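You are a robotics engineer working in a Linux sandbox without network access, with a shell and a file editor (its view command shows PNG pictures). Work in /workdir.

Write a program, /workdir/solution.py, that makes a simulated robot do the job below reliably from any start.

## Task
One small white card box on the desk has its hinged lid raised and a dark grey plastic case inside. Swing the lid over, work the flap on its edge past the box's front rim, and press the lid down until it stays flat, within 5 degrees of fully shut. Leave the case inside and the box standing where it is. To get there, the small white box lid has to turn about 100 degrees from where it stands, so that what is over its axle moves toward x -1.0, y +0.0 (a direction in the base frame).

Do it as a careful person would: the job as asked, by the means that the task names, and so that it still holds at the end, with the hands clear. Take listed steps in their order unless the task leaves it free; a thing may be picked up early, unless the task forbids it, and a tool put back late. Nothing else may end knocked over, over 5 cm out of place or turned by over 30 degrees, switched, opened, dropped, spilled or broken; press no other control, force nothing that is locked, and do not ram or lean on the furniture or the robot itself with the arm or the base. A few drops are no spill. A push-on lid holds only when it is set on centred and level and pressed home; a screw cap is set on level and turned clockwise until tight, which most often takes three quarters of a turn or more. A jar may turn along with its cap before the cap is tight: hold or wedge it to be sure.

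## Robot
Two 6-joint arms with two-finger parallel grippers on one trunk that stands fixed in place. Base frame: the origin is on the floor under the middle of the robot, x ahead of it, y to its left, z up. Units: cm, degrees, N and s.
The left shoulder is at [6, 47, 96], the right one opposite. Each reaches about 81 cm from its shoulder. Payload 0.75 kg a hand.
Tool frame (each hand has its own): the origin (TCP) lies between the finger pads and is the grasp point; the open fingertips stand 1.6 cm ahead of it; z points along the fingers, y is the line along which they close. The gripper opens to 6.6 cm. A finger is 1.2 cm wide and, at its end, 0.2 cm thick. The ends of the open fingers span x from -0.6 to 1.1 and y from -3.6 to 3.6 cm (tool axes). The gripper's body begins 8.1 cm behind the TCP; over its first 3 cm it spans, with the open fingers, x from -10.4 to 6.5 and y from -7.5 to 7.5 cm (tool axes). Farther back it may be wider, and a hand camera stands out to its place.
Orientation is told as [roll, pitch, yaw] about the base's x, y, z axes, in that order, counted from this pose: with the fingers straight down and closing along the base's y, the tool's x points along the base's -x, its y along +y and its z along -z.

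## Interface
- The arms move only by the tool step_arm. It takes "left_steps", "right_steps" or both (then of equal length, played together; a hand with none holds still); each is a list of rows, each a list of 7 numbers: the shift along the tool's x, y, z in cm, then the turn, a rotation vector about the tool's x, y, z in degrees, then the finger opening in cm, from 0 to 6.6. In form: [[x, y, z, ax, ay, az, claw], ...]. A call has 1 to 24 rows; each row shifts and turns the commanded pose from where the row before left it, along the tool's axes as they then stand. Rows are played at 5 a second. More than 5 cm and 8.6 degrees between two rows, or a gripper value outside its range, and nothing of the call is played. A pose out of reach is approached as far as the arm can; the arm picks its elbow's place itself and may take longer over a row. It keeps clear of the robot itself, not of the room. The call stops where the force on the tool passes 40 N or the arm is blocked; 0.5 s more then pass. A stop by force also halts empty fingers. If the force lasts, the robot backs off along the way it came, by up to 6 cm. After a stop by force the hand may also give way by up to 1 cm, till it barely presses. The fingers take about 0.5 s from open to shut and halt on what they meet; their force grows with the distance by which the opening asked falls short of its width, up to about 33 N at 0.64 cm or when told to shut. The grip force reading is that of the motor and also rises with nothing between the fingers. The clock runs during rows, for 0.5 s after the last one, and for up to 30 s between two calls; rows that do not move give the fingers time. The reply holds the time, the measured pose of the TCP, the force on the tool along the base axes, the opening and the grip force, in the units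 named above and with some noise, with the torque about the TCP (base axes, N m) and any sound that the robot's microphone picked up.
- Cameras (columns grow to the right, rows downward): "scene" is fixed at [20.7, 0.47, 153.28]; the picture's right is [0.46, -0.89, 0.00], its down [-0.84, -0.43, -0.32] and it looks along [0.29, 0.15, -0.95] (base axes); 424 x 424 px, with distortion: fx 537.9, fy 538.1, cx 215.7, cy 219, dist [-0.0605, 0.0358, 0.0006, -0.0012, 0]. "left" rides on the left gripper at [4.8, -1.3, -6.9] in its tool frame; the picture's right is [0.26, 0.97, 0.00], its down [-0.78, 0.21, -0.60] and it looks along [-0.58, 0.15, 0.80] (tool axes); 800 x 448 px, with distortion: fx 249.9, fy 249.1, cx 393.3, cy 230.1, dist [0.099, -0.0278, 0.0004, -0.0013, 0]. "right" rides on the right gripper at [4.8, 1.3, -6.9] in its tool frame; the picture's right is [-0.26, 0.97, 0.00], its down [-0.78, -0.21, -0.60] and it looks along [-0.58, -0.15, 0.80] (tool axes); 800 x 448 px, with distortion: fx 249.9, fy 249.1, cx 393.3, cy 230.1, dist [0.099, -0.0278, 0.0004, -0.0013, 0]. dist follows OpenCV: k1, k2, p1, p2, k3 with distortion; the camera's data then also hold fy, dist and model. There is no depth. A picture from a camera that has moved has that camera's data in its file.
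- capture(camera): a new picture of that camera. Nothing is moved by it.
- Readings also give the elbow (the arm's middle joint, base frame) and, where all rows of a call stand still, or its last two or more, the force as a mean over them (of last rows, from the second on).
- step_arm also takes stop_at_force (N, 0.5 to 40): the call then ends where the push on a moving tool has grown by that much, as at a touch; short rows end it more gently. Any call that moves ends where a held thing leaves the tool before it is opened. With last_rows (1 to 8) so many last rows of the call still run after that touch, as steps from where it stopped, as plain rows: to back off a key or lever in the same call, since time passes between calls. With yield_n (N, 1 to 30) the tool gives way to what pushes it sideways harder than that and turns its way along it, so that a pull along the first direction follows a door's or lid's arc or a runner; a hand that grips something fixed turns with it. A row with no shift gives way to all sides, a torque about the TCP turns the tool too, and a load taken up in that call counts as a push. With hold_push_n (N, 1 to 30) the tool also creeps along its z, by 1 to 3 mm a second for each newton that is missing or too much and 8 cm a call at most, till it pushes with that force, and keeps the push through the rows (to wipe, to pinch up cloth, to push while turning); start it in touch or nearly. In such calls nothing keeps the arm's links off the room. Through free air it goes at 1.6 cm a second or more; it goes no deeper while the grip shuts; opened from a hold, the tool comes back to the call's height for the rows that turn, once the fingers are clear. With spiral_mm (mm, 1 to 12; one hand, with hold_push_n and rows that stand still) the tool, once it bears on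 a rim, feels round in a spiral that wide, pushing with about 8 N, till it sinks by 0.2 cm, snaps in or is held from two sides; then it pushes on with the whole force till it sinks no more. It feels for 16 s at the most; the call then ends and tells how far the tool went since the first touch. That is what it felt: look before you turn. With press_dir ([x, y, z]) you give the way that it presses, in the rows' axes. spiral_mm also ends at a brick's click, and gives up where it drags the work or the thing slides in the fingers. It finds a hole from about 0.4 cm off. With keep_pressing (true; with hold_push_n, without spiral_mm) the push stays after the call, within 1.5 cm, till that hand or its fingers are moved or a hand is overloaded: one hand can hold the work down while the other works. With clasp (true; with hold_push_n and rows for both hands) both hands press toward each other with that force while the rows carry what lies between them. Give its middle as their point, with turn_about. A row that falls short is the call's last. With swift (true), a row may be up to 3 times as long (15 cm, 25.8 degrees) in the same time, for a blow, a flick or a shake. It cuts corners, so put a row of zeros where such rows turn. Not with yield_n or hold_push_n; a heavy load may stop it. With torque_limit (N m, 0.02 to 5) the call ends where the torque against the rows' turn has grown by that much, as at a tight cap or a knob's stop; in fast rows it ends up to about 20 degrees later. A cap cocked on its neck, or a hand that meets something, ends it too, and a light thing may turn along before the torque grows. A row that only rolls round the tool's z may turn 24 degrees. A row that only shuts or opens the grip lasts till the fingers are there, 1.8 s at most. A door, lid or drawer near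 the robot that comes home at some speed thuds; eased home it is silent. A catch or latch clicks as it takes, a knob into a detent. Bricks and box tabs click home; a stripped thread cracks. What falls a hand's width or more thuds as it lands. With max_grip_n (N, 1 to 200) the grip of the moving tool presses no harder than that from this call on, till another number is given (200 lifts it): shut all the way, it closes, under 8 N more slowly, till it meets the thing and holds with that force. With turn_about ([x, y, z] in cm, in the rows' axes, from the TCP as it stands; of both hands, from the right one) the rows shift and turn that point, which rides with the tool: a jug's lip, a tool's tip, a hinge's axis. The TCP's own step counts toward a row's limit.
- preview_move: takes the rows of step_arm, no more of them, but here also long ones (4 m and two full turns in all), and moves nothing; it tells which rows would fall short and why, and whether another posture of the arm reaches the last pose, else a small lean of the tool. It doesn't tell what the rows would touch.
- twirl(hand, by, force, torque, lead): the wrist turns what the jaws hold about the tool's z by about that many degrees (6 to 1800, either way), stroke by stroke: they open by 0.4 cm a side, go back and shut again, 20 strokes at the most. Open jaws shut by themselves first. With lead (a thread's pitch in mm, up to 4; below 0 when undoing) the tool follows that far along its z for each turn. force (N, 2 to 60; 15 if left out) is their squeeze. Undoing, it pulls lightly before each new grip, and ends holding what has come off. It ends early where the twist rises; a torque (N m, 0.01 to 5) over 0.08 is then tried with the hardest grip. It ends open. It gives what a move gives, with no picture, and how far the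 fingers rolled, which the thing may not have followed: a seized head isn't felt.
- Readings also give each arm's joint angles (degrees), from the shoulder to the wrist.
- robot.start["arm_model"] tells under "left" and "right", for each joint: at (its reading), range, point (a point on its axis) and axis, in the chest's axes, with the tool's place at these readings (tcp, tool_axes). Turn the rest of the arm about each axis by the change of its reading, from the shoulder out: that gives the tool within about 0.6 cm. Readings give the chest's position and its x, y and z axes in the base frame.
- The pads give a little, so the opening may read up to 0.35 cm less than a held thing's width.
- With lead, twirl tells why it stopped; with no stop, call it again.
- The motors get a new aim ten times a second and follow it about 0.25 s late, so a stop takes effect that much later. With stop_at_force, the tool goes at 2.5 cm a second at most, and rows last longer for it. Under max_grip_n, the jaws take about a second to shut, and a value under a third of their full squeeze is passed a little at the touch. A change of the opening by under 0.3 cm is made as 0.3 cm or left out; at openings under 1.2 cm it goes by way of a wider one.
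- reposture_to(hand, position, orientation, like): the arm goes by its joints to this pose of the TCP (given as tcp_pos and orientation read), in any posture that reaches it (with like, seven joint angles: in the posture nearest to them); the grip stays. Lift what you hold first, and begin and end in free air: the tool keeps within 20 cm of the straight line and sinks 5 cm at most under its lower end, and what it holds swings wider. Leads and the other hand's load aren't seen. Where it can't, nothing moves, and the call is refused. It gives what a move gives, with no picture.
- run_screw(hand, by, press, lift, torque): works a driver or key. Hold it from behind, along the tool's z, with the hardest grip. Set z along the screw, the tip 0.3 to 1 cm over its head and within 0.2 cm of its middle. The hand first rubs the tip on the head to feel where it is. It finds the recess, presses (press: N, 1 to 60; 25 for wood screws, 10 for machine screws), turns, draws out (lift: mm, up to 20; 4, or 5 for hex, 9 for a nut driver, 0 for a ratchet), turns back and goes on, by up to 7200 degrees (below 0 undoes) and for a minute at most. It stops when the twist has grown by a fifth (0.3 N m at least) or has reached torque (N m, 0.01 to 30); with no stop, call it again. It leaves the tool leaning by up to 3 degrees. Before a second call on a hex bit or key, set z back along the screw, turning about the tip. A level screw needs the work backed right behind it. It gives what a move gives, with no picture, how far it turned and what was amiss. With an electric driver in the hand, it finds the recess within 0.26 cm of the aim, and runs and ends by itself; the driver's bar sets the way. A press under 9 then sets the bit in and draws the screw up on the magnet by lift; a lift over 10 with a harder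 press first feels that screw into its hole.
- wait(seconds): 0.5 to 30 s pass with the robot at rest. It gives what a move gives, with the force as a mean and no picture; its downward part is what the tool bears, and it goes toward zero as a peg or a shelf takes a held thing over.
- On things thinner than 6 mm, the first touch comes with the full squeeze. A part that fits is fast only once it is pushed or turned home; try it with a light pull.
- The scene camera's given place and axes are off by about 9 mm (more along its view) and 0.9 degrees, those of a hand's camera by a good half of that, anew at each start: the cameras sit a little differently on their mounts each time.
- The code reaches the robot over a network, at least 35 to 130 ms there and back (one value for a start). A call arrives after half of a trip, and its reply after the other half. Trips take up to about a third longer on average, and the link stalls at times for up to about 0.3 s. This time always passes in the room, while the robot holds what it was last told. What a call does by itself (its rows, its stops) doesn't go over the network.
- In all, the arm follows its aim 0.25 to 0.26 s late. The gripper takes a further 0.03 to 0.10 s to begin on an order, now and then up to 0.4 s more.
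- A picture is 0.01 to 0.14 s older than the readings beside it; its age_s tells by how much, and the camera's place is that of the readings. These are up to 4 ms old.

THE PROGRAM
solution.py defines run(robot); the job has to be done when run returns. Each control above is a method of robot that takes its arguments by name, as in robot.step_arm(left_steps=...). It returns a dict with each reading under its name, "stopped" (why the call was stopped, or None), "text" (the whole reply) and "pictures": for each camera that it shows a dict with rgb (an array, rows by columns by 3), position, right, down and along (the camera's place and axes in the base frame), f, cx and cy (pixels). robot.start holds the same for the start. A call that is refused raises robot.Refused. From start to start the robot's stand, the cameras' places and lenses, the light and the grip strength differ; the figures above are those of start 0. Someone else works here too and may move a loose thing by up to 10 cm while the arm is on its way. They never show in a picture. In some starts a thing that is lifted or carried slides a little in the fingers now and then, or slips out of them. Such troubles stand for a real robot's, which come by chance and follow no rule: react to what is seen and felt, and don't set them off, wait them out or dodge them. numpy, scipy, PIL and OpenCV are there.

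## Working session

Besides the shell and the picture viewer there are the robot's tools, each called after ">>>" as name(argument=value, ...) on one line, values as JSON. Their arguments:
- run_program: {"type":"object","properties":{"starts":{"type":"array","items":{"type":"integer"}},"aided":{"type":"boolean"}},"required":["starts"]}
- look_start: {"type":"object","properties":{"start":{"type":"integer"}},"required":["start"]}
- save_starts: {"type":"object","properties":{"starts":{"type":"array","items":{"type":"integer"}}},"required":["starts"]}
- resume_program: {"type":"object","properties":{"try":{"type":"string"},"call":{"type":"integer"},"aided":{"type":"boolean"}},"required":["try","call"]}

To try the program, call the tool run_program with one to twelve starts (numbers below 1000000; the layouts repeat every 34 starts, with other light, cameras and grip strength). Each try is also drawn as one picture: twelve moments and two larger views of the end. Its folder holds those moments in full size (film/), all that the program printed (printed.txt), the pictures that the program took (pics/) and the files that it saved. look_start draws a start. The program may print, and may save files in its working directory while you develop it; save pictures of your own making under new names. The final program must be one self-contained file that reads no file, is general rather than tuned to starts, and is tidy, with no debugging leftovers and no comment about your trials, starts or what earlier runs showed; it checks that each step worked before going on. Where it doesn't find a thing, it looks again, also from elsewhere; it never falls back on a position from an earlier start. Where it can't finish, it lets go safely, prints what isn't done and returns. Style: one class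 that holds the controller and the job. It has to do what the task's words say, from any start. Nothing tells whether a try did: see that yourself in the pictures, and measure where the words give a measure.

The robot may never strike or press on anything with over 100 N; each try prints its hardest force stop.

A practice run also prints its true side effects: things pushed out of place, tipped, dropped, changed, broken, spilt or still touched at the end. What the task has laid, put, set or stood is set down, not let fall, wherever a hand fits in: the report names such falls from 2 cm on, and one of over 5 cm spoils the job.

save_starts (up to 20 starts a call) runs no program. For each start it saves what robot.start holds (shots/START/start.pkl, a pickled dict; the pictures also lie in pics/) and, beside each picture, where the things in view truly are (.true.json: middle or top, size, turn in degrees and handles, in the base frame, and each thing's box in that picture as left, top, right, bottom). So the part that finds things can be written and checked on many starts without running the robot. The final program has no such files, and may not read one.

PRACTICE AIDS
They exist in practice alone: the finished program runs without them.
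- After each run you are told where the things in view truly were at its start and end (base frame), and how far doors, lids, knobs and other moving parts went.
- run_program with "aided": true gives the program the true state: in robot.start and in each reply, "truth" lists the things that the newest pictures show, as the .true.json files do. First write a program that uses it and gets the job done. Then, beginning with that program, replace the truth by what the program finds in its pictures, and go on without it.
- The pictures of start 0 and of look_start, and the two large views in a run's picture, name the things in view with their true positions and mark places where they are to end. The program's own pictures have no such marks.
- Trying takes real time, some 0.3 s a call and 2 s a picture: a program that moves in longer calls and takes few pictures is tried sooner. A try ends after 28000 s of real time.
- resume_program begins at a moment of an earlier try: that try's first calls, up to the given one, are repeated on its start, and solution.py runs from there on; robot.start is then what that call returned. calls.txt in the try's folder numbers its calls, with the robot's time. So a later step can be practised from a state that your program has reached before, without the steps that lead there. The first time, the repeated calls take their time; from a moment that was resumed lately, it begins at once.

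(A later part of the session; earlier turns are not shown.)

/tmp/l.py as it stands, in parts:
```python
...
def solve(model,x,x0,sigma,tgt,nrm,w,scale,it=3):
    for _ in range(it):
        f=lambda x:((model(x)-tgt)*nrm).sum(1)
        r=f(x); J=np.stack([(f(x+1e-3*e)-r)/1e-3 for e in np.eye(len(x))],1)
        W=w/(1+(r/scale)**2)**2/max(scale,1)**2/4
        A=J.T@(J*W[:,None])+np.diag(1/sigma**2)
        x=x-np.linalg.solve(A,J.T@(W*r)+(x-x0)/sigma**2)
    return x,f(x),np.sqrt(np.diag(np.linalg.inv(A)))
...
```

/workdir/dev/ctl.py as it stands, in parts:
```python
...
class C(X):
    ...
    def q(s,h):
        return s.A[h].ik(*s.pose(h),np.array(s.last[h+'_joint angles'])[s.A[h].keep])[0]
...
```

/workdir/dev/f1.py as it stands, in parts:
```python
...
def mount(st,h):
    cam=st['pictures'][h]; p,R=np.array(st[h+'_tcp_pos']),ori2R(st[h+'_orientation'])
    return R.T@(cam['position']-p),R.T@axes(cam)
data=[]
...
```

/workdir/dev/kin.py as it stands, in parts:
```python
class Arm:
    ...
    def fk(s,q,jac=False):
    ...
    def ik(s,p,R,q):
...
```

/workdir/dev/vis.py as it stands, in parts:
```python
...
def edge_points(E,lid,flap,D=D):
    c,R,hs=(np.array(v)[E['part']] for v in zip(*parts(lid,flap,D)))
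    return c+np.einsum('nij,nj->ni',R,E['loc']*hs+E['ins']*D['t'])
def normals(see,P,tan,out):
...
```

```bash
cd /workdir; cat > dev/s1.py <<'EOF'
"""Shut the small white card box: swing the lid over, tuck its flap in, press it flat.

The arms' readings are too coarse for a flap of one centimetre, so each hand steers by its own
camera, which sees both its fingertips and the edges of the box. The box is lighter than the
flap is stiff, so the left hand backs it while the right hand folds the flap.

Lengths are in cm, angles in degrees. The box frame has its origin under the middle of the box,
x toward the hinge, y to the left and z up.
"""
import itertools
from types import SimpleNamespace

import cv2
import numpy as np
from scipy.spatial.transform import Rotation

HALF = np.array([3.1, 4.6, 1.292])      # half sizes of the tray
RIM = 2 * HALF[2]
CARD = 0.1                              # thickness of the card
HINGE = np.array([3.13, 0.0, 2.652])
LID_LENGTH = 6.2
FOLD = (5.886, -0.066)                  # the flap's fold, along the lid and above it
FLAP_LENGTH, FLAP_HALF = 1.08, 4.14
RAISED, SPLAYED = 100.0, 36.6           # the raised lid; the free flap's lean out of square

# Points of a finger in tool axes, y counted outward from its pad.
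TIP = np.array([0.33, 0.0, 1.5])
CORNER = np.array([0.82, 0.0, 1.5])     # the tip's corner on the camera's side
FINGER_EDGES = np.array([[[0.68, 0, 1.5], [-0.02, 0, 1.5]],
                         [[-0.21, 0.01, 1.36], [-1.34, 0.31, -2.0]],
                         [[0.84, 0.24, 1.41], [1.46, 1.39, -1.5]]])
FINGER_HULLS = (np.array([[0.82, 0, 1.5], [0.82, 0.2, 1.5], [-0.16, 0, 1.5], [-2.6, 0.63, -5.6],
                          [1.9, 0, -3.5], [1.85, 2.1, -3.3], [0, 2.4, -5.8]]),
                np.array([[1.8, 0.1, -3.1], [1.8, 2.2, -3.1], [2.5, 0.1, -4.5], [2.5, 2.4, -4.5],
                          [2.5, 0.1, -6.2], [2.5, 2.6, -6.2], [0, 2.4, -5.8], [0, 0.1, -5.8]]))


# ---------------------------------------------------------------- geometry

def turn(vector):
    return Rotation.from_rotvec(np.asarray(vector, float), degrees=True).as_matrix()


def turn_vector(matrix):
    return Rotation.from_matrix(matrix).as_rotvec(degrees=True)


def heading(matrix):
    return np.degrees(np.arctan2(matrix[1, 0] - matrix[0, 1], matrix[0, 0] + matrix[1, 1]))


def aim(yaw, dip, roll=0.0):
    """Tool axes for fingers that point along yaw and dip under the level; unrolled, the camera is below."""
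    return turn([0, 0, yaw]) @ turn([0, 90 + dip, 0]) @ turn([0, 0, roll])


def on_lid(lid, along, above=0.0, y=0.0):
    """The point that lies so far from the hinge along the lid and so far above it."""
    return HINGE + turn([0, lid, 0]) @ [-along, y, above]


def on_flap(lid, splay, down, out=0.0, y=0.0):
    """The point that lies so far down the flap from its fold and so far out from it."""
    return on_lid(lid, *FOLD, y) + turn([0, lid + splay, 0]) @ [-out, 0, -down]


# ---------------------------------------------------------------- pictures

def camera_axes(pic):
    return Rotation.from_matrix(np.c_[pic["right"], pic["down"], pic["along"]]).as_matrix()


def project(pic, points):
    """Pixels of points given in the camera's axes."""
    z = np.maximum(points[..., 2], 1e-3)
    x, y = points[..., 0] / z, points[..., 1] / z
    r2 = np.minimum(x * x + y * y, 3.5)
    k1, k2, p1, p2, k3 = pic["dist"]
    gain = 1 + r2 * (k1 + r2 * (k2 + r2 * k3))
    return np.stack([pic["cx"] + pic["f"] * (x * gain + 2 * p1 * x * y + p2 * (r2 + 2 * x * x)),
                     pic["cy"] + pic["fy"] * (y * gain + p1 * (r2 + 2 * y * y) + 2 * p2 * x * y)], -1)


def blurred(pic, sigma):
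    return cv2.GaussianBlur(pic["rgb"].astype(np.float32), (0, 0), sigma)


def sample(image, pixels):
    flat = np.clip(pixels, -9, 9999).reshape(-1, pixels.shape[-2], 2).astype(np.float32)
    return cv2.remap(image, flat, None, cv2.INTER_LINEAR).reshape(*pixels.shape[:-1], -1)


def clear_view(pic):
    view = np.zeros(pic["rgb"].shape[:2], np.float32)
    view[5:-5, 5:-5] = 1
    return view


def coolness(colour):
    return (colour[..., 2] - colour[..., 0]) / (colour[..., 2] + colour[..., 0] + 20)


def finger_step(inner, outer):
    """How much a pair of colours looks like a dark finger before a lighter ground, 0 to 1."""
    a, b = inner.mean(-1), outer.mean(-1)
    return np.clip(3 * (b - a) / (b + a + 40) - 0.3, 0, 1) * np.clip((170 - a) / 50, 0, 1)


def card_step(inner, outer):
    """How much a pair of colours looks like white card before a darker or warmer ground, 0 to 1."""
    a, b = inner.mean(-1), outer.mean(-1)
    step = np.hypot(8 * np.maximum(coolness(inner) - coolness(outer), 0),
                    6 * np.maximum(a - b, 0) / (a + b + 40))
    return np.tanh(step) * np.clip((a - 50) / 50, 0, 1) * np.clip((coolness(inner) + 0.14) / 0.08, 0, 1)


def edge_normals(see, points, along, outward):
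    """Pixels of edge points, and the edges' outward normals in the picture."""
    pixels = see(points)
    normals = (see(points + 0.01 * along) - pixels)[:, ::-1] * [-1, 1]
    normals /= np.linalg.norm(normals, axis=1, keepdims=True) + 1e-12
    side = (normals * (see(points + 0.01 * outward) - pixels)).sum(1, keepdims=True)
    return pixels, normals * np.sign(side)


def nearest_edges(image, pixels, normals, reach, step):
    """Where the picture's edges cross the normals, and how strong they are."""
    offsets = np.arange(-reach - 2, reach + 2.01, 0.5)
    colours = sample(image, pixels[:, None] + offsets[None, :, None] * normals[:, None])
    slope = np.linalg.norm(colours[:, 5:-3] - colours[:, 3:-5], axis=-1)
    offsets = offsets[4:-4]
    peak = np.zeros(slope.shape, bool)
    peak[:, 1:-1] = (slope[:, 1:-1] >= slope[:, :-2]) & (slope[:, 1:-1] > slope[:, 2:])
    strength = step(colours[:, :-8], colours[:, 8:]) * np.tanh(slope / 12) * peak
    best = np.clip((strength * np.exp(-(offsets / reach) ** 2)).argmax(1), 1, len(offsets) - 2)
    rows = np.arange(len(pixels))
    a, b, c = slope[rows, best - 1], slope[rows, best], slope[rows, best + 1]
    found = offsets[best] + 0.5 * np.clip(0.5 * (a - c) / np.minimum(a - 2 * b + c, -1e-6), -1, 1)
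    return pixels + found[:, None] * normals, strength[rows, best]


def adjust(model, x, prior, spread, targets, normals, weights, scale):
    """Robust least squares: the parameters that bring the model's pixels onto the edges, and the misses."""
    def misses(x):
        return ((model(x) - targets) * normals).sum(1)

    for _ in range(3):
        miss = misses(x)
        jac = np.stack([(misses(x + 1e-3 * e) - miss) / 1e-3 for e in np.eye(len(x))], 1)
        w = weights / (1 + (miss / scale) ** 2) ** 2 / scale ** 2
        x = x - np.linalg.solve(jac.T @ (jac * w[:, None]) + np.diag(spread ** -2.0),
                                jac.T @ (w * miss) + (x - prior) / spread ** 2)
    return x, misses(x)


# ---------------------------------------------------------------- the fingers in their camera

def finger_point(point, side, width):
    return point * [1, side, 1] + [0, side * width / 2, 0]


def fit_fingers(pic, eye, axes, width):
    """The camera's place and axes in the tool frame, from the open fingers' outline; None if it is unclear."""
    points, along, outward, labels = [], [], [], []
    for label, (side, (k, count)) in enumerate(itertools.product((-1, 1), enumerate((8, 20, 20)))):
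        ends = finger_point(FINGER_EDGES[k], side, width)
        points.append(np.linspace(*ends, count))
        along.append(np.tile(ends[1] - ends[0], (count, 1)))
        outward.append(points[-1] - finger_point(np.array([0.3, 0.2, -1.0]), side, width))
        labels += [label] * count
    points, along, outward = np.vstack(points), np.vstack(along), np.vstack(outward)

    def see(x, p=points):
        return project(pic, (p - eye - x[:3]) @ turn(x[3:]) @ axes)

    x, spread = np.zeros(6), np.full(6, 0.5)
    normals = edge_normals(lambda p: see(x, p), points, along, outward)[1]
    shifts = np.array(list(itertools.product(np.arange(-1.4, 1.41, 0.14), repeat=3)))
    pixels, image = project(pic, (points - eye - shifts[:, None]) @ axes), blurred(pic, 1.5)
    score = finger_step(sample(image, pixels - 3 * normals), sample(image, pixels + 3 * normals))
    x[:3] = shifts[score.sum(1).argmax()]
    image = blurred(pic, 0.7)
    for reach in (8, 6, 4, 3):
        pixels, normals = edge_normals(lambda p: see(x, p), points, along, outward)
        targets, strength = nearest_edges(image, pixels, normals, reach, finger_step)
        x, miss = adjust(see, x, np.zeros(6), spread, targets, normals, 3 * strength, reach / 3)
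    hits = np.bincount(labels, (np.abs(miss) < 1) & (strength > 0.2)).reshape(2, 3)
    if (hits[:, 2] < 8).any() or (hits[:, :2].sum(1) < 6).any():
        return None
    return eye + x[:3], turn(x[3:]) @ axes


def view_past_fingers(pic, eye, axes, width):
    view = clear_view(pic)
    for side, hull in itertools.product((-1, 1), FINGER_HULLS):
        outline = project(pic, (finger_point(hull, side, width) - eye) @ axes)
        cv2.fillConvexPoly(view, cv2.convexHull(np.clip(outline, -3000, 3000).round().astype(np.int32)), 0)
    return cv2.erode(view, np.ones((7, 7), np.uint8))


# ---------------------------------------------------------------- the box in a camera

def box_parts(lid, splay):
    """Middle, axes and half sizes of the tray, the lid and the flap."""
    return [(np.array([0, 0, HALF[2]]), np.eye(3), HALF),
            (on_lid(lid, LID_LENGTH / 2), turn([0, lid, 0]), np.array([LID_LENGTH / 2, HALF[1], 0.06])),
            (on_flap(lid, splay, FLAP_LENGTH / 2), turn([0, lid + splay, 0]),
             np.array([0.06, FLAP_HALF, FLAP_LENGTH / 2]))]


def ray_entry(part, eye, points):
    """At what share of the way to each point the line of sight enters a part, and across which axis."""
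    middle, axes, half = part
    origin, ray = (eye - middle) @ axes, (points - eye) @ axes + 1e-9
    first, second = (-half - origin) / ray, (half - origin) / ray
    near = np.minimum(first, second)
    hit = (near.max(1) < np.maximum(first, second).min(1)) & (near.max(1) > 0)
    return np.where(hit, near.max(1), np.inf), near.argmax(1)


def box_edges(eye, lid, splay):
    """Points on the edges at which the eye sees card before something else."""
    parts, found = box_parts(lid, splay), []
    for index, (middle, axes, half) in enumerate(parts):
        local_eye = (eye - middle) @ axes
        for k, sign_a, sign_b in itertools.product(range(3), (-1, 1), (-1, 1)):
            a, b, count = (k + 1) % 3, (k + 2) % 3, int(2 * half[k] / 0.22)
            if count < 2:
                continue
            local = np.zeros((count, 3))
            local[:, k] = ((np.arange(count) + 0.5) / count * 2 - 1) * half[k]
            local[:, a], local[:, b] = sign_a * half[a], sign_b * half[b]
            rim = index == 0 and k != 2 and local[0, 2] > 0 and local_eye[2] > half[2]
            outline = (sign_a * local_eye[a] > half[a]) != (sign_b * local_eye[b] > half[b])
            at_hinge = k == 1 and (index == 1 or rim) and local[0, 0] > 0
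            if at_hinge or not (rim or outline):
                continue
            away = local @ axes.T
            if rim:
                away = np.zeros((count, 3))
                away[:, 1 - k] = -np.sign(local[0, 1 - k])
                local = local + CARD * away
            points = middle + local @ axes.T
            outward = np.cross(axes[:, k], points - eye)
            outward *= (np.sign((outward * away).sum(1)) / np.linalg.norm(outward, axis=1))[:, None]
            shown = np.ones(count, bool)
            for other in {0, 1, 2} - {index}:
                shown &= ray_entry(parts[other], eye, points)[0] > 1 - 0.12 / np.linalg.norm(eye - middle)
                beside, face = ray_entry(parts[other], eye, points + 0.1 * outward)
                shown &= np.isinf(beside) | ((other == 0) & (face == 2))
            found.append(np.c_[np.full(count, index), local, np.tile(axes[:, k], (count, 1)), outward][shown])
    found = np.vstack(found)
    return SimpleNamespace(part=found[:, 0].astype(int), local=found[:, 1:4], along=found[:, 4:7],
                           outward=found[:, 7:])


def edge_points(edges, lid, splay):
    middles, axes, _ = (np.array(v)[edges.part] for v in zip(*box_parts(lid, splay)))
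    return middles + np.einsum("nij,nj->ni", axes, edges.local)


def fit_box(pic, view, guesses, spread, search):
    """Lay the box's edges on a picture.

    Each guess is (eye, axes, lid, splay), with the camera in the box frame; the one that suits
    best when shifted by up to `search` pixels is refined. `spread` is the doubt in the box's
    shift, its turn, the lid and the splay.
    """
    gap = 2.5 + search / 35
    steps = np.arange(-int(search / gap * 1.3), int(search / gap * 1.3) + 1) * gap / 1.3
    shifts = np.array(list(itertools.product(steps, steps)))
    image, best = blurred(pic, gap / 2), (-np.inf,)
    for guess in guesses:
        eye, axes, lid, splay = guess
        edges = box_edges(eye, lid, splay)
        pixels, normals = edge_normals(lambda p: project(pic, (p - eye) @ axes),
                                       edge_points(edges, lid, splay), edges.along, edges.outward)
        tried, across = pixels[::2] + shifts[:, None], gap * normals[::2]
        score = card_step(sample(image, tried - across), sample(image, tried + across)) - 0.3
        score = (score * sample(view, tried)[..., 0]).sum(1) - 2 * (shifts ** 2).sum(1) / search ** 2
        if score.max() > best[0]:
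            best = score.max(), guess, edges, pixels + shifts[score.argmax()], normals
    _, (eye, axes, lid, splay), edges, targets, normals = best

    def camera(x):
        return turn(x[3:6]) @ eye + x[:3], turn(x[3:6]) @ axes

    def see(x, points=None):
        place, frame = camera(x)
        return project(pic, ((edge_points(edges, x[6], x[7]) if points is None else points) - place) @ frame)

    prior, spread = np.r_[np.zeros(6), lid, splay], np.array(spread, float)
    x = adjust(see, prior, prior, spread * np.r_[np.ones(6), 0.01, 0.01], targets, normals,
               sample(view, targets)[:, 0] * 100 + 1, 60.0)[0]
    image = blurred(pic, 0.7)
    for reach in (10, 8, 6, 5, 4, 3):
        edges = box_edges(camera(x)[0], x[6], x[7])
        pixels, normals = edge_normals(lambda p: see(x, p), edge_points(edges, x[6], x[7]),
                                       edges.along, edges.outward)
        targets, strength = nearest_edges(image, pixels, normals, reach, card_step)
        shown = sample(view, pixels)[:, 0] * sample(view, targets)[:, 0] > 0.5
        x, miss = adjust(see, x, prior, spread, targets, normals, strength * shown, reach / 3)
    hit = (np.abs(miss) < 1) & (strength > 0.2) & shown
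    place, frame = camera(x)
    return SimpleNamespace(eye=place, axes=frame, lid=x[6], splay=x[7],
                           hits=np.bincount(edges.part, hit, 3), shown=np.bincount(edges.part, shown, 3),
                           dbg=(pixels, shown, hit))


def open_trays(pic):
    """Place and heading, in the base frame, of each dark oblong that could be the open tray seen from above."""
    image, found = blurred(pic, 0.6), []
    matrix = np.array([[pic["f"], 0, pic["cx"]], [0, pic["fy"], pic["cy"]], [0, 0, 1]])
    for limit in (130, 105, 155, 80):
        dark = ((image.mean(-1) < limit) & (coolness(image) > -0.06)).astype(np.uint8)
        dark = cv2.morphologyEx(dark, cv2.MORPH_OPEN, np.ones((5, 5), np.uint8))
        for outline in cv2.findContours(dark, cv2.RETR_EXTERNAL, cv2.CHAIN_APPROX_NONE)[0]:
            if cv2.contourArea(outline) < 250:
                continue
            rays = cv2.undistortPoints(outline.astype(float), matrix, np.asarray(pic["dist"], float))[:, 0]
            rays = np.c_[rays, np.ones(len(rays))] @ camera_axes(pic).T
            if rays[:, 2].max() > -0.3:
                continue
            flat = (rays[:, :2] / -rays[:, 2:]).astype(np.float32)
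            middle, size, angle = cv2.minAreaRect(flat)
            yaw = (angle + (90 if size[0] > size[1] else 0) + 90) % 180 - 90
            drop = np.sqrt(8.6 * 5.5 / (size[0] * size[1]))
            place = pic["position"] + drop * np.r_[middle, -1] - [0, 0, RIM]
            if (1.25 < max(size) / min(size) < 2.1 and cv2.contourArea(flat) > 0.75 * size[0] * size[1]
                    and 20 < place[0] < 75 and abs(place[1]) < 40 and 50 < place[2] < 92
                    and all(np.linalg.norm(place[:2] - other[:2]) > 3 for other, _ in found)):
                found.append((place, yaw))
    return found

EOF
cat > dev/dv.py <<'EOF'
import pickle, json
def draw(pic,fit,s=2,view=None):
    im=pic['rgb'][...,::-1].copy()
    if view is not None: im[cv2.morphologyEx(view,cv2.MORPH_GRADIENT,np.ones((2,2)))>0]=(255,255,0)
    im=cv2.resize(im,None,fx=s,fy=s,interpolation=cv2.INTER_CUBIC)
    if fit is not None:
      for p,ok,g in zip(*fit.dbg):
        if np.abs(p).max()<3000: cv2.circle(im,tuple(np.round((p+0.5)*s-0.5).astype(int)),1,(0,200,0) if g else (0,0,255) if ok else (255,0,255),-1)
    return im
def loadpic(f):
    p=json.load(open(f.replace('.png','.json'))); p={k:np.array(v) if isinstance(v,list) else v for k,v in p.items()}
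    p['rgb']=cv2.imread(f)[...,::-1].copy(); return p
def grid(ims,c,out='/tmp/m.png'):
    ims=list(ims)
    while len(ims)%c: ims.append(ims[0]*0)
    cv2.imwrite(out,np.vstack([np.hstack(ims[i:i+c]) for i in range(0,len(ims),c)]))
def things(t):
    if t is None: return {}
    if isinstance(t,dict): t=t.get('things',t)
    return {a['name']:a for a in t}
EOF
cat > dev/t1.py <<'EOF'
exec(open('/workdir/dev/s1.py').read()); exec(open('/workdir/dev/dv.py').read())
import time
for n in range(34):
    st=pickle.load(open(f'/workdir/shots/{n}/start.pkl','rb')); T=things(json.load(open(f'/workdir/shots/{n}/pics/000_scene.true.json')))
    c=np.array(T['small white box']['centre'])-[0,0,1.25]
    for cam in ('scene','left','right'):
      pic=st['pictures'][cam]; t=time.time()
      for p,yaw in open_trays(pic):
        Q=turn([0,0,yaw]); f=fit_box(pic,clear_view(pic),[(Q.T@(pic['position']-p),Q.T@camera_axes(pic),RAISED,SPLAYED)],[2,2,4,1,1,5,8,1],8)
        Q=camera_axes(pic)@f.axes.T; o=pic['position']-Q@f.eye
        print(n,cam,(p-c).round(1),round(yaw),'->',(o-c).round(1),round(heading(Q),1),round(f.lid),f.hits,f.shown,round(f.hits.sum()/f.shown.sum(),2),round(time.time()-t,2))
EOF
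python3 dev/t1.py
```

```text
0 scene [-13.4   1.  -12.6] -90 -> [-13.8   1.  -12.9] -84.0 100 [23.  0.  0.] [138.  80.  40.] 0.09 0.1
0 scene [-1.2 -0.1  2.7] 1 -> [-0.4  0.1  1.2] 0.9 99 [161.  81.   0.] [188.  97.   0.] 0.85 0.17
0 left [ -4.9  17.4 -13.2] -90 -> [ -4.2  17.9 -13.4] -90.3 97 [61.  0.  0.] [136.  74.  43.] 0.24 0.13
1 scene [1.2 0.8 0.7] 0 -> [ 2.2  1.2 -0.8] -0.1 101 [174.  90.   0.] [188.  97.   0.] 0.93 0.1
1 right [-0.6 -1.1  1.2] -3 -> [-0.2 -0.3 -0.1] -1.8 99 [178.  70.   5.] [188.  95.   6.] 0.88 0.13
2 scene [-1.1 -0.7  1.7] 1 -> [-0.8 -0.8  1.3] 1.1 100 [141.  93.   0.] [188.  97.   0.] 0.82 0.11
2 left [ 0.5  1.  -2.2] -2 -> [ 0.5  0.9 -1.8] -1.1 97 [158.  58.   0.] [188.  95.   4.] 0.75 0.12
2 left [ -6.6  20.2 -12.6] 90 -> [ -6.4  20.3 -15.1] 89.5 87 [108.  16.   0.] [188.  81.   8.] 0.45 0.19
2 right [ -4.6  24.5 -11. ] 88 -> [ -3.3  27.9 -15.3] 91.9 107 [75. 20.  0.] [188.  97.   0.] 0.33 0.12
3 scene [-1.1  0.8 -2.9] 1 -> [-1.4  0.7 -1.6] 0.6 100 [180.  96.   0.] [188.  97.   0.] 0.97 0.1
3 left [ -5.   20.2 -11.2] -88 -> [ -3.5  21.5 -16.1] -89.2 116 [78.  7.  0.] [139.  88.   5.] 0.37 0.12
3 right [ -3.7  28.6 -14.4] -77 -> [ -4.   28.5 -15. ] -76.1 100 [1. 1. 0.] [52. 50.  1.] 0.02 0.12
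4 scene [-0.1  0.6  2.5] 0 -> [0.4 0.6 1.5] 1.8 101 [146.  90.   0.] [160.  97.   0.] 0.92 0.1
4 left [ -2.9  18.5 -10.6] 88 -> [ -1.8  18.8 -13.8] 92.3 120 [55. 21.  0.] [188.  96.   2.] 0.27 0.13
4 right [-0.2 -0.8  0.6] -1 -> [ 0.3  0.1 -0.7] -0.8 99 [184.  89.   6.] [188.  95.   6.] 0.97 0.13
5 scene [-0.4 -1.4 -0.4] 0 -> [ 0.4 -1.2 -1.6] -0.3 101 [182.  88.   0.] [188.  97.   0.] 0.95 0.1
6 scene [-0.8  0.7  1.6] 1 -> [ 0.   0.9 -0.1] 0.8 100 [181.  89.   0.] [188.  97.   0.] 0.95 0.11
7 scene [0.2 0.4 1.4] 1 -> [ 0.5  0.5 -1.8] 1.0 98 [150.  97.   0.] [160.  97.   0.] 0.96 0.1
7 right [-0.3 -0.6  0.7] 0 -> [ 0.1 -0.5  0.2] 1.2 98 [158.  62.   2.] [188.  95.   3.] 0.78 0.13
8 scene [ 1.   0.1 -5.8] 1 -> [-0.3  0.5 -2.4] 0.3 96 [168.  89.   0.] [188.  97.   0.] 0.9 0.11
8 left [ -7.1  17.8 -10.6] 89 -> [ -6.6  18.  -14.7] 82.1 100 [58. 28.  0.] [160.  96.   1.] 0.33 0.12
9 scene [ 0.5 -0.2 -3.3] 0 -> [ 0.8 -0.3 -3.2] -0.5 101 [150.  95.   0.] [188.  97.   0.] 0.86 0.1
9 left [ 0.7  1.2 -2.7] -1 -> [ 0.5  1.6 -1.5] -0.2 100 [141.  89.   3.] [188.  95.   5.] 0.81 0.12
10 scene [ 0.9  0.5 -2.9] 0 -> [ 0.6  0.6 -1.1] 0.0 100 [159.  88.   0.] [188.  97.   0.] 0.87 0.1
10 left [ -2.3  20.9 -13.2] 86 -> [ -1.3  21.2 -16. ] 89.0 117 [97. 18.  0.] [188.  96.   2.] 0.4 0.13
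11 scene [-1.6 -1.3  2.1] -2 -> [-0.6 -1.1  0.6] -1.5 100 [176.  91.   0.] [188.  97.   0.] 0.94 0.09
12 scene [-0.4  0.1  4.3] 1 -> [ 0.1 -0.9  1. ] 0.2 101 [142.  89.   3.] [188.  94.   4.] 0.82 0.1
12 left [ 1.4 -0.6  0.1] 1 -> [ 1.5 -0.7  0.5] 0.8 99 [138.  88.   1.] [188.  95.   6.] 0.79 0.12
13 scene [ 1.1 -1.1 -2.8] 0 -> [ 0.5 -0.9 -0.6] 0.1 100 [158.  97.   0.] [188.  97.   0.] 0.89 0.1
13 left [1.1 0.2 0.2] 5 -> [ 1.4 -0.2  0.1] 4.3 100 [138.  65.   0.] [188.  95.   4.] 0.71 0.12
14 scene [ 0.3 -0.  -0.6] 0 -> [ 0.4 -0.1 -0. ] 0.6 100 [157.  80.   0.] [188.  97.   0.] 0.83 0.1
14 left [-1.9 -0.6 -1.3] 0 -> [-1.7 -1.2 -2.1] -0.2 98 [152.  52.   0.] [188.  95.   4.] 0.71 0.17
14 right [-0.3  0.6  1.4] 0 -> [0.3 1.1 0.2] 0.4 100 [180.  38.   1.] [188.  96.   4.] 0.76 0.13
15 scene [-0.2  0.4  0.6] -1 -> [0.2 0.5 0.4] -0.8 100 [150.  95.   0.] [160.  97.   0.] 0.95 0.1
15 left [-2.   0.  -0.4] 0 -> [-1.8 -0.4 -1.1] -0.4 99 [147.  53.   1.] [188.  95.   5.] 0.7 0.12
15 left [-10.1  18.5 -10.2] 89 -> [-10.5  18.6 -10.7] 89.7 100 [41.  0.  0.] [108.  68.   0.] 0.23 0.19
15 right [ 0.3 -4.6  1.2] -3 -> [ 1.7 -3.  -1.9] -2.8 100 [182.  81.   3.] [188.  95.   4.] 0.93 0.13
16 scene [ 0.6  0.3 -2.6] 0 -> [ 0.   0.6 -0.2] 0.8 101 [155.  97.   0.] [188.  97.   0.] 0.88 0.09
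16 scene [  6.3  -1.4 -15.3] 0 -> [ 1.6  0.1 -4.5] 0.7 105 [168.  68.   0.] [188.  97.   0.] 0.83 0.16
16 left [ 1.1  1.1 -0.9] 4 -> [ 1.2  0.9 -0.9] 4.0 100 [155.  82.   6.] [188.  94.   7.] 0.84 0.12
16 right [ 0.5 -0.8  1.4] -2 -> [ 1.1  0.1 -0.1] -1.0 99 [183.  84.   5.] [188.  95.   6.] 0.94 0.13
16 right [-0.8 -3.6  4.9] -1 -> [ 0.7 -0.9  2.2] -1.0 102 [126.  22.   0.] [188.  95.   6.] 0.51 0.21
17 scene [ 1.3 -0.1 -1. ] 1 -> [ 1.2 -0.1 -0. ] 1.1 101 [158.  97.   0.] [188.  97.   0.] 0.89 0.1
17 left [-1.  -0.2 -1. ] -6 -> [-1.  -0.1 -0.3] -5.4 100 [142.  91.   2.] [188.  96.   5.] 0.81 0.13
17 right [-1.4 -0.5  2.8] 0 -> [-0.7  0.2  1.4] 0.2 100 [182.  50.   2.] [188.  96.   3.] 0.82 0.12
18 scene [-0.5  0.9  3.3] 0 -> [0.5 0.7 0.9] 0.5 100 [140.  93.   0.] [188.  97.   0.] 0.82 0.09
18 left [-0.1 -0.  -1.9] -1 -> [-0.  -0.2 -1.6] -1.4 97 [154.  60.   0.] [188.  95.   4.] 0.75 0.12
19 scene [-0.6  0.2  4.4] 1 -> [-0.3  0.4  0.6] 0.4 99 [157.  96.   0.] [160.  97.   0.] 0.98 0.09
19 left [ -6.1  19.2 -11.8] 87 -> [ -5.   19.8 -16. ] 88.5 112 [102.  19.   0.] [188.  97.   0.] 0.42 0.12
19 right [-2.5 -1.8 -0. ] 2 -> [-2.3 -1.3 -0.6] 2.3 99 [119.  89.   6.] [124.  94.   7.] 0.95 0.12
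20 scene [-0.4 -0.   1.9] -1 -> [ 0.2 -0.2  0.9] 0.3 100 [133.  88.   0.] [160.  97.   0.] 0.86 0.09
20 left [-0.7 -0.5 -1. ] -3 -> [-0.5 -0.8 -1.1] -2.9 97 [145.  30.   0.] [188.  96.   4.] 0.61 0.12
20 left [ -7.3  18.6 -10. ] 88 -> [ -6.9  18.5 -13.3] 86.8 95 [89. 19. 26.] [147.  78.  40.] 0.51 0.19
21 scene [ 0.1 -0.1 -0.1] 0 -> [ 0.2 -0.1  0.6] 0.1 100 [151.  95.   0.] [188.  97.   0.] 0.86 0.1
21 left [-8.3 18.2 -6.9] -88 -> [-8.4 18.  -7.1] -88.8 100 [39.  0.  0.] [97. 68.  4.] 0.23 0.12
21 right [ 0.7 -1.2 -0.5] 3 -> [ 1.1 -1.1 -0.8] 2.5 99 [180.  55.   1.] [188.  96.   3.] 0.82 0.12
22 scene [-0.2  1.2  2.1] 1 -> [0.2 1.1 0.8] 0.8 99 [158.  97.   0.] [188.  97.   0.] 0.89 0.1
22 right [ -1.4  23.9 -11.5] -90 -> [ -0.4  25.1 -10.4] -92.9 110 [24.  0.  0.] [168.  58.  45.] 0.09 0.12
23 scene [-1.7  0.4  4.8] 0 -> [-0.3  0.7  0.4] 0.0 100 [144.  91.   0.] [160.  97.   0.] 0.91 0.09
23 left [-7.2 19.4 -9.6] 89 -> [-7.2 19.4 -9.6] 88.8 100 [0. 0. 0.] [97. 93.  2.] 0.0 0.12
23 right [-0.1 -0.5  5.3] -6 -> [1.2 2.6 1.3] -4.3 103 [172.  59.   2.] [188.  95.   6.] 0.81 0.12
24 scene [0.7 0.3 2.2] 0 -> [ 1.8  1.  -0. ] 0.6 100 [179.  77.   0.] [188.  96.   2.] 0.9 0.1
25 scene [-0.9  1.6 -1.4] 1 -> [-0.4  1.5 -2.2] 0.5 100 [139.  86.   0.] [160.  97.   0.] 0.88 0.1
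25 left [-0.4 -0.5 -0.7] 0 -> [-0.3 -0.5 -0.4] 0.0 98 [154.  37.   1.] [188.  95.   6.] 0.66 0.12
25 left [-7.9 17.  -9.5] 89 -> [-8.5 17.2 -8.6] 90.2 103 [39.  1.  0.] [96. 90.  4.] 0.21 0.19
25 right [-0.7 -1.4 -0.4] 2 -> [-0.4 -1.3 -0.7] 2.6 98 [178.  51.   2.] [188.  96.   4.] 0.8 0.12
26 scene [-1.2  0.9  3.1] 0 -> [-0.1  1.5  0.5] 0.1 101 [180.  80.   0.] [188.  97.   0.] 0.91 0.1
26 left [ 1.1 -0.1  1.3] 2 -> [ 1.5 -0.8  0.6] 1.7 99 [154.  85.   2.] [188.  94.   6.] 0.84 0.13
26 right [-0.2 -0.1  2.5] -4 -> [0.5 0.8 1.4] -3.7 101 [178.  16.   0.] [188.  96.   5.] 0.67 0.12
27 scene [-0.3 -0.4  1.7] 1 -> [ 0.2 -0.6  1.4] 0.3 100 [130.  96.   0.] [160.  97.   0.] 0.88 0.1
27 right [-1.1 -0.4  1. ] -3 -> [-0.6  0.1  0.1] -1.6 101 [181.  25.   2.] [188.  96.   4.] 0.72 0.12
28 scene [-0.7 -0.3  3.8] 1 -> [ 0.5  0.1 -0.2] 0.5 100 [174.  89.   0.] [188.  97.   0.] 0.92 0.1
29 scene [-0.2 -0.2  0.2] 0 -> [ 0.5 -0.4 -0.9] -0.3 100 [155.  90.   0.] [188.  97.   0.] 0.86 0.1
29 left [ 0.8  1.3 -1.1] 2 -> [ 1.3  0.6 -2.1] 2.4 97 [166.  45.   0.] [188.  95.   4.] 0.74 0.12
30 scene [-13.7   1.6 -18.1] 89 -> [-13.7   2.4 -18.1] 90.0 101 [69.  0.  0.] [188.  91.   4.] 0.24 0.1
30 scene [-1.5 -0.5  0.6] 0 -> [-1.2 -0.5  0.3] 0.6 101 [153.  84.   0.] [160.  97.   0.] 0.92 0.17
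31 scene [ 0.3 -0.8 -1.5] 0 -> [-0.5 -0.8  0.8] 0.3 100 [154.  71.   0.] [160.  97.   0.] 0.88 0.1
32 scene [-1.2  0.2 -0.2] 1 -> [-0.9 -0.  -0.5] 0.4 101 [159.  88.   0.] [188.  97.   0.] 0.87 0.09
32 left [-1.5  0.8 -2.5] -4 -> [-1.4  0.7 -2.4] -4.3 98 [156.  42.   1.] [188.  96.   3.] 0.69 0.12
32 left [ -7.8  20.4 -10.7] 85 -> [ -7.2  20.6 -14.1] 82.6 100 [36. 27.  0.] [188.  96.   2.] 0.22 0.19
32 right [-1.7  0.4  1.2] -2 -> [-1.2  1.   0.2] -0.9 101 [179.  36.   0.] [188.  96.   4.] 0.75 0.11
33 scene [ 1.5  2.  -1.1] 0 -> [0.9 2.  0.7] 0.8 100 [129.  96.   0.] [160.  97.   0.] 0.88 0.09
33 left [-2.6 -1.6 -0.1] -3 -> [-2.7 -1.6  0.7] -3.5 99 [151.  71.   0.] [188.  95.   3.] 0.78 0.12
33 left [-10.1  17.5  -7.5] 88 -> [-10.4  17.6  -7.5] 86.6 101 [33.  0.  0.] [138.  97.   0.] 0.14 0.19
33 right [-5.5 23.5 -8.9] -87 -> [-5.7 23.5 -9. ] -87.6 96 [ 4. 18. 12.] [83. 58. 43.] 0.18 0.11
```

```bash
cd /workdir; cat > dev/r1.py <<'EOF'
exec(open('/workdir/dev/lib0.py').read()); exec(open('/workdir/dev/kin.py').read()); exec(open('/workdir/dev/s1.py').read())
st=pickle.load(open('/workdir/shots/0/start.pkl','rb'))
def path(A,q,p,R):
    p0,Ra=A.fk(q); rv=turn_vector(Ra.T@R)
    for k in range(1,11): q,e=A.ik(p0+(p-p0)*k/10,Ra@turn(rv*k/10),q)
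    return q,e
for h,off,oris in(('left',[3.8,3.9,1.3],[(-90,45,0),(-90,52,0),(-80,50,0),(-100,45,0)]),('right',[-2.5,3.3,4.5],[(25,45,-90),(30,40,-90),(20,50,-90),(35,45,-90)])):
    A=Arm(st,h); q0=np.array(st[h+'_joint angles'])[A.keep]
    for o in oris:
        print(h,o)
        for b in((50.4,6),(45.4,-4),(45.4,1),(57,6),(50,16),(45,-12),(40,0),(55,-4)):
            R=aim(*o); q,e=path(A,q0,np.r_[b,70.65]+off-R@TIP,R); print('   ',b,q.round(),round(e,2))
EOF
python3 dev/r1.py
```

```text
left (-90, 45, 0)
    (50.4, 6) [  25.   61.   66.   59.   49. -105.] 0.0
    (45.4, -4) [ 37.  62.  63.  59.  41. -95.] 0.0
    (45.4, 1) [  32.   57.   74.   65.   41. -106.] 0.0
    (57, 6) [ 22.  77.  31.  48.  62. -88.] 0.0
    (50, 16) [  14.   55.   80.   61.   52. -118.] 0.0
    (45, -12) [ 43.  75.  35.  46.  46. -73.] 0.0
    (40, 0) [  37.   52.   87.   75.   36. -115.] 0.0
    (55, -4) [ 31.  88.   9.  41.  63. -71.] 1.59
left (-90, 52, 0)
    (50.4, 6) [ 27.  60.  64.  48.  48. -94.] 0.0
    (45.4, -4) [ 38.  62.  59.  45.  43. -81.] 0.0
    (45.4, 1) [ 34.  57.  71.  51.  41. -92.] 0.0
    (57, 6) [ 24.  80.  23.  38.  66. -79.] 0.0
    (50, 16) [  16.   53.   79.   52.   49. -109.] 0.0
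    (45, -12) [ 45.  82.  19.  32.  56. -58.] 0.0
    (40, 0) [ 39.  51.  84.  59.  34. -99.] 0.0
    (55, -4) [ 33.  91.  -1.  32.  70. -62.] 1.92
left (-80, 50, 0)
    (50.4, 6) [ 27.  57.  72.  56.  38. -94.] 0.0
    (45.4, -4) [ 40.  59.  67.  52.  32. -80.] 0.0
    (45.4, 1) [ 35.  54.  78.  60.  31. -93.] 0.0
    (57, 6) [ 24.  70.  45.  44.  50. -80.] 0.0
    (50, 16) [  17.   50.   86.   61.   41. -111.] 0.0
    (45, -12) [ 46.  71.  41.  35.  39. -56.] 0.0
    (40, 0) [  40.   49.   90.   72.   26. -103.] 0.0
    (55, -4) [ 34.  84.  15.  33.  56. -59.] 0.6
left (-100, 45, 0)
    (50.4, 6) [  24.   66.   55.   53.   59. -105.] 0.0
    (45.4, -4) [ 35.  67.  52.  54.  52. -96.] 0.0
    (45.4, 1) [  31.   61.   65.   57.   52. -106.] 0.0
    (57, 6) [ 21.  86.  13.  45.  75. -88.] 1.69
    (50, 16) [  14.   59.   71.   54.   61. -118.] 0.0
    (45, -12) [ 42.  84.  16.  43.  60. -74.] 0.74
    (40, 0) [  35.   55.   80.   65.   45. -114.] 0.0
    (55, -4) [ 30.  88.   8.  42.  71. -79.] 3.36
right (25, 45, -90)
    (50.4, 6) [ 61.  67.  46. -45.  36. -25.] 0.0
    (45.4, -4) [ 60.  47.  91. -82.  24.  17.] 0.0
    (45.4, 1) [ 63.  53.  77. -66.  29.   2.] 0.0
    (57, 6) [ 55.  89.   1. -26.  52. -51.] 0.5
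    (50, 16) [ 65.  84.  10. -30.  53. -41.] 4.9
    (45, -12) [  55.   39.  109. -112.   22.   46.] 0.0
    (40, 0) [ 68.  48.  87. -74.  30.  16.] 0.0
    (55, -4) [ 51.  55.  73. -60.  21. -12.] 0.0
right (30, 40, -90)
    (50.4, 6) [ 60.  64.  56. -59.  27. -13.] 0.0
    (45.4, -4) [  60.   46.   95. -108.   23.   39.] 0.0
    (45.4, 1) [ 63.  52.  82. -88.  24.  20.] 0.0
    (57, 6) [ 55.  75.  32. -38.  31. -39.] 0.0
    (50, 16) [ 65.  86.   8. -32.  46. -43.] 3.31
    (45, -12) [  54.   39.  113. -136.   26.   65.] 0.0
    (40, 0) [ 68.  48.  92. -95.  28.  32.] 0.0
    (55, -4) [ 50.  54.  78. -90.  15.  14.] 0.0
right (20, 50, -90)
    (50.4, 6) [ 61.  72.  33. -35.  48. -32.] 0.0
    (45.4, -4) [ 60.  47.  85. -61.  29.   1.] 0.0
    (45.4, 1) [ 63.  54.  70. -50.  35. -10.] 0.0
    (57, 6) [ 56.  90.  -3. -24.  61. -49.] 1.71
    (50, 16) [ 65.  78.  20. -29.  55. -36.] 6.21
    (45, -12) [ 55.  39. 105. -85.  22.  23.] 0.0
    (40, 0) [ 68.  49.  81. -57.  35.   3.] 0.0
    (55, -4) [ 51.  56.  66. -44.  29. -25.] 0.0
right (35, 45, -90)
    (50.4, 6) [ 59.  63.  54. -41.  26. -35.] 0.0
    (45.4, -4) [ 57.  45.  94. -97.  16.  23.] 0.0
    (45.4, 1) [ 60.  51.  81. -72.  19.  -0.] 0.0
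    (57, 6) [ 53.  77.  26. -22.  36. -59.] 0.0
    (50, 16) [ 63.  86.   8. -23.  48. -54.] 3.53
    (45, -12) [  51.   37.  112. -138.   17.   61.] 0.0
    (40, 0) [ 66.  46.  92. -86.  21.  18.] 0.0
    (55, -4) [ 48.  53.  76. -55.  11. -26.] 0.0
```

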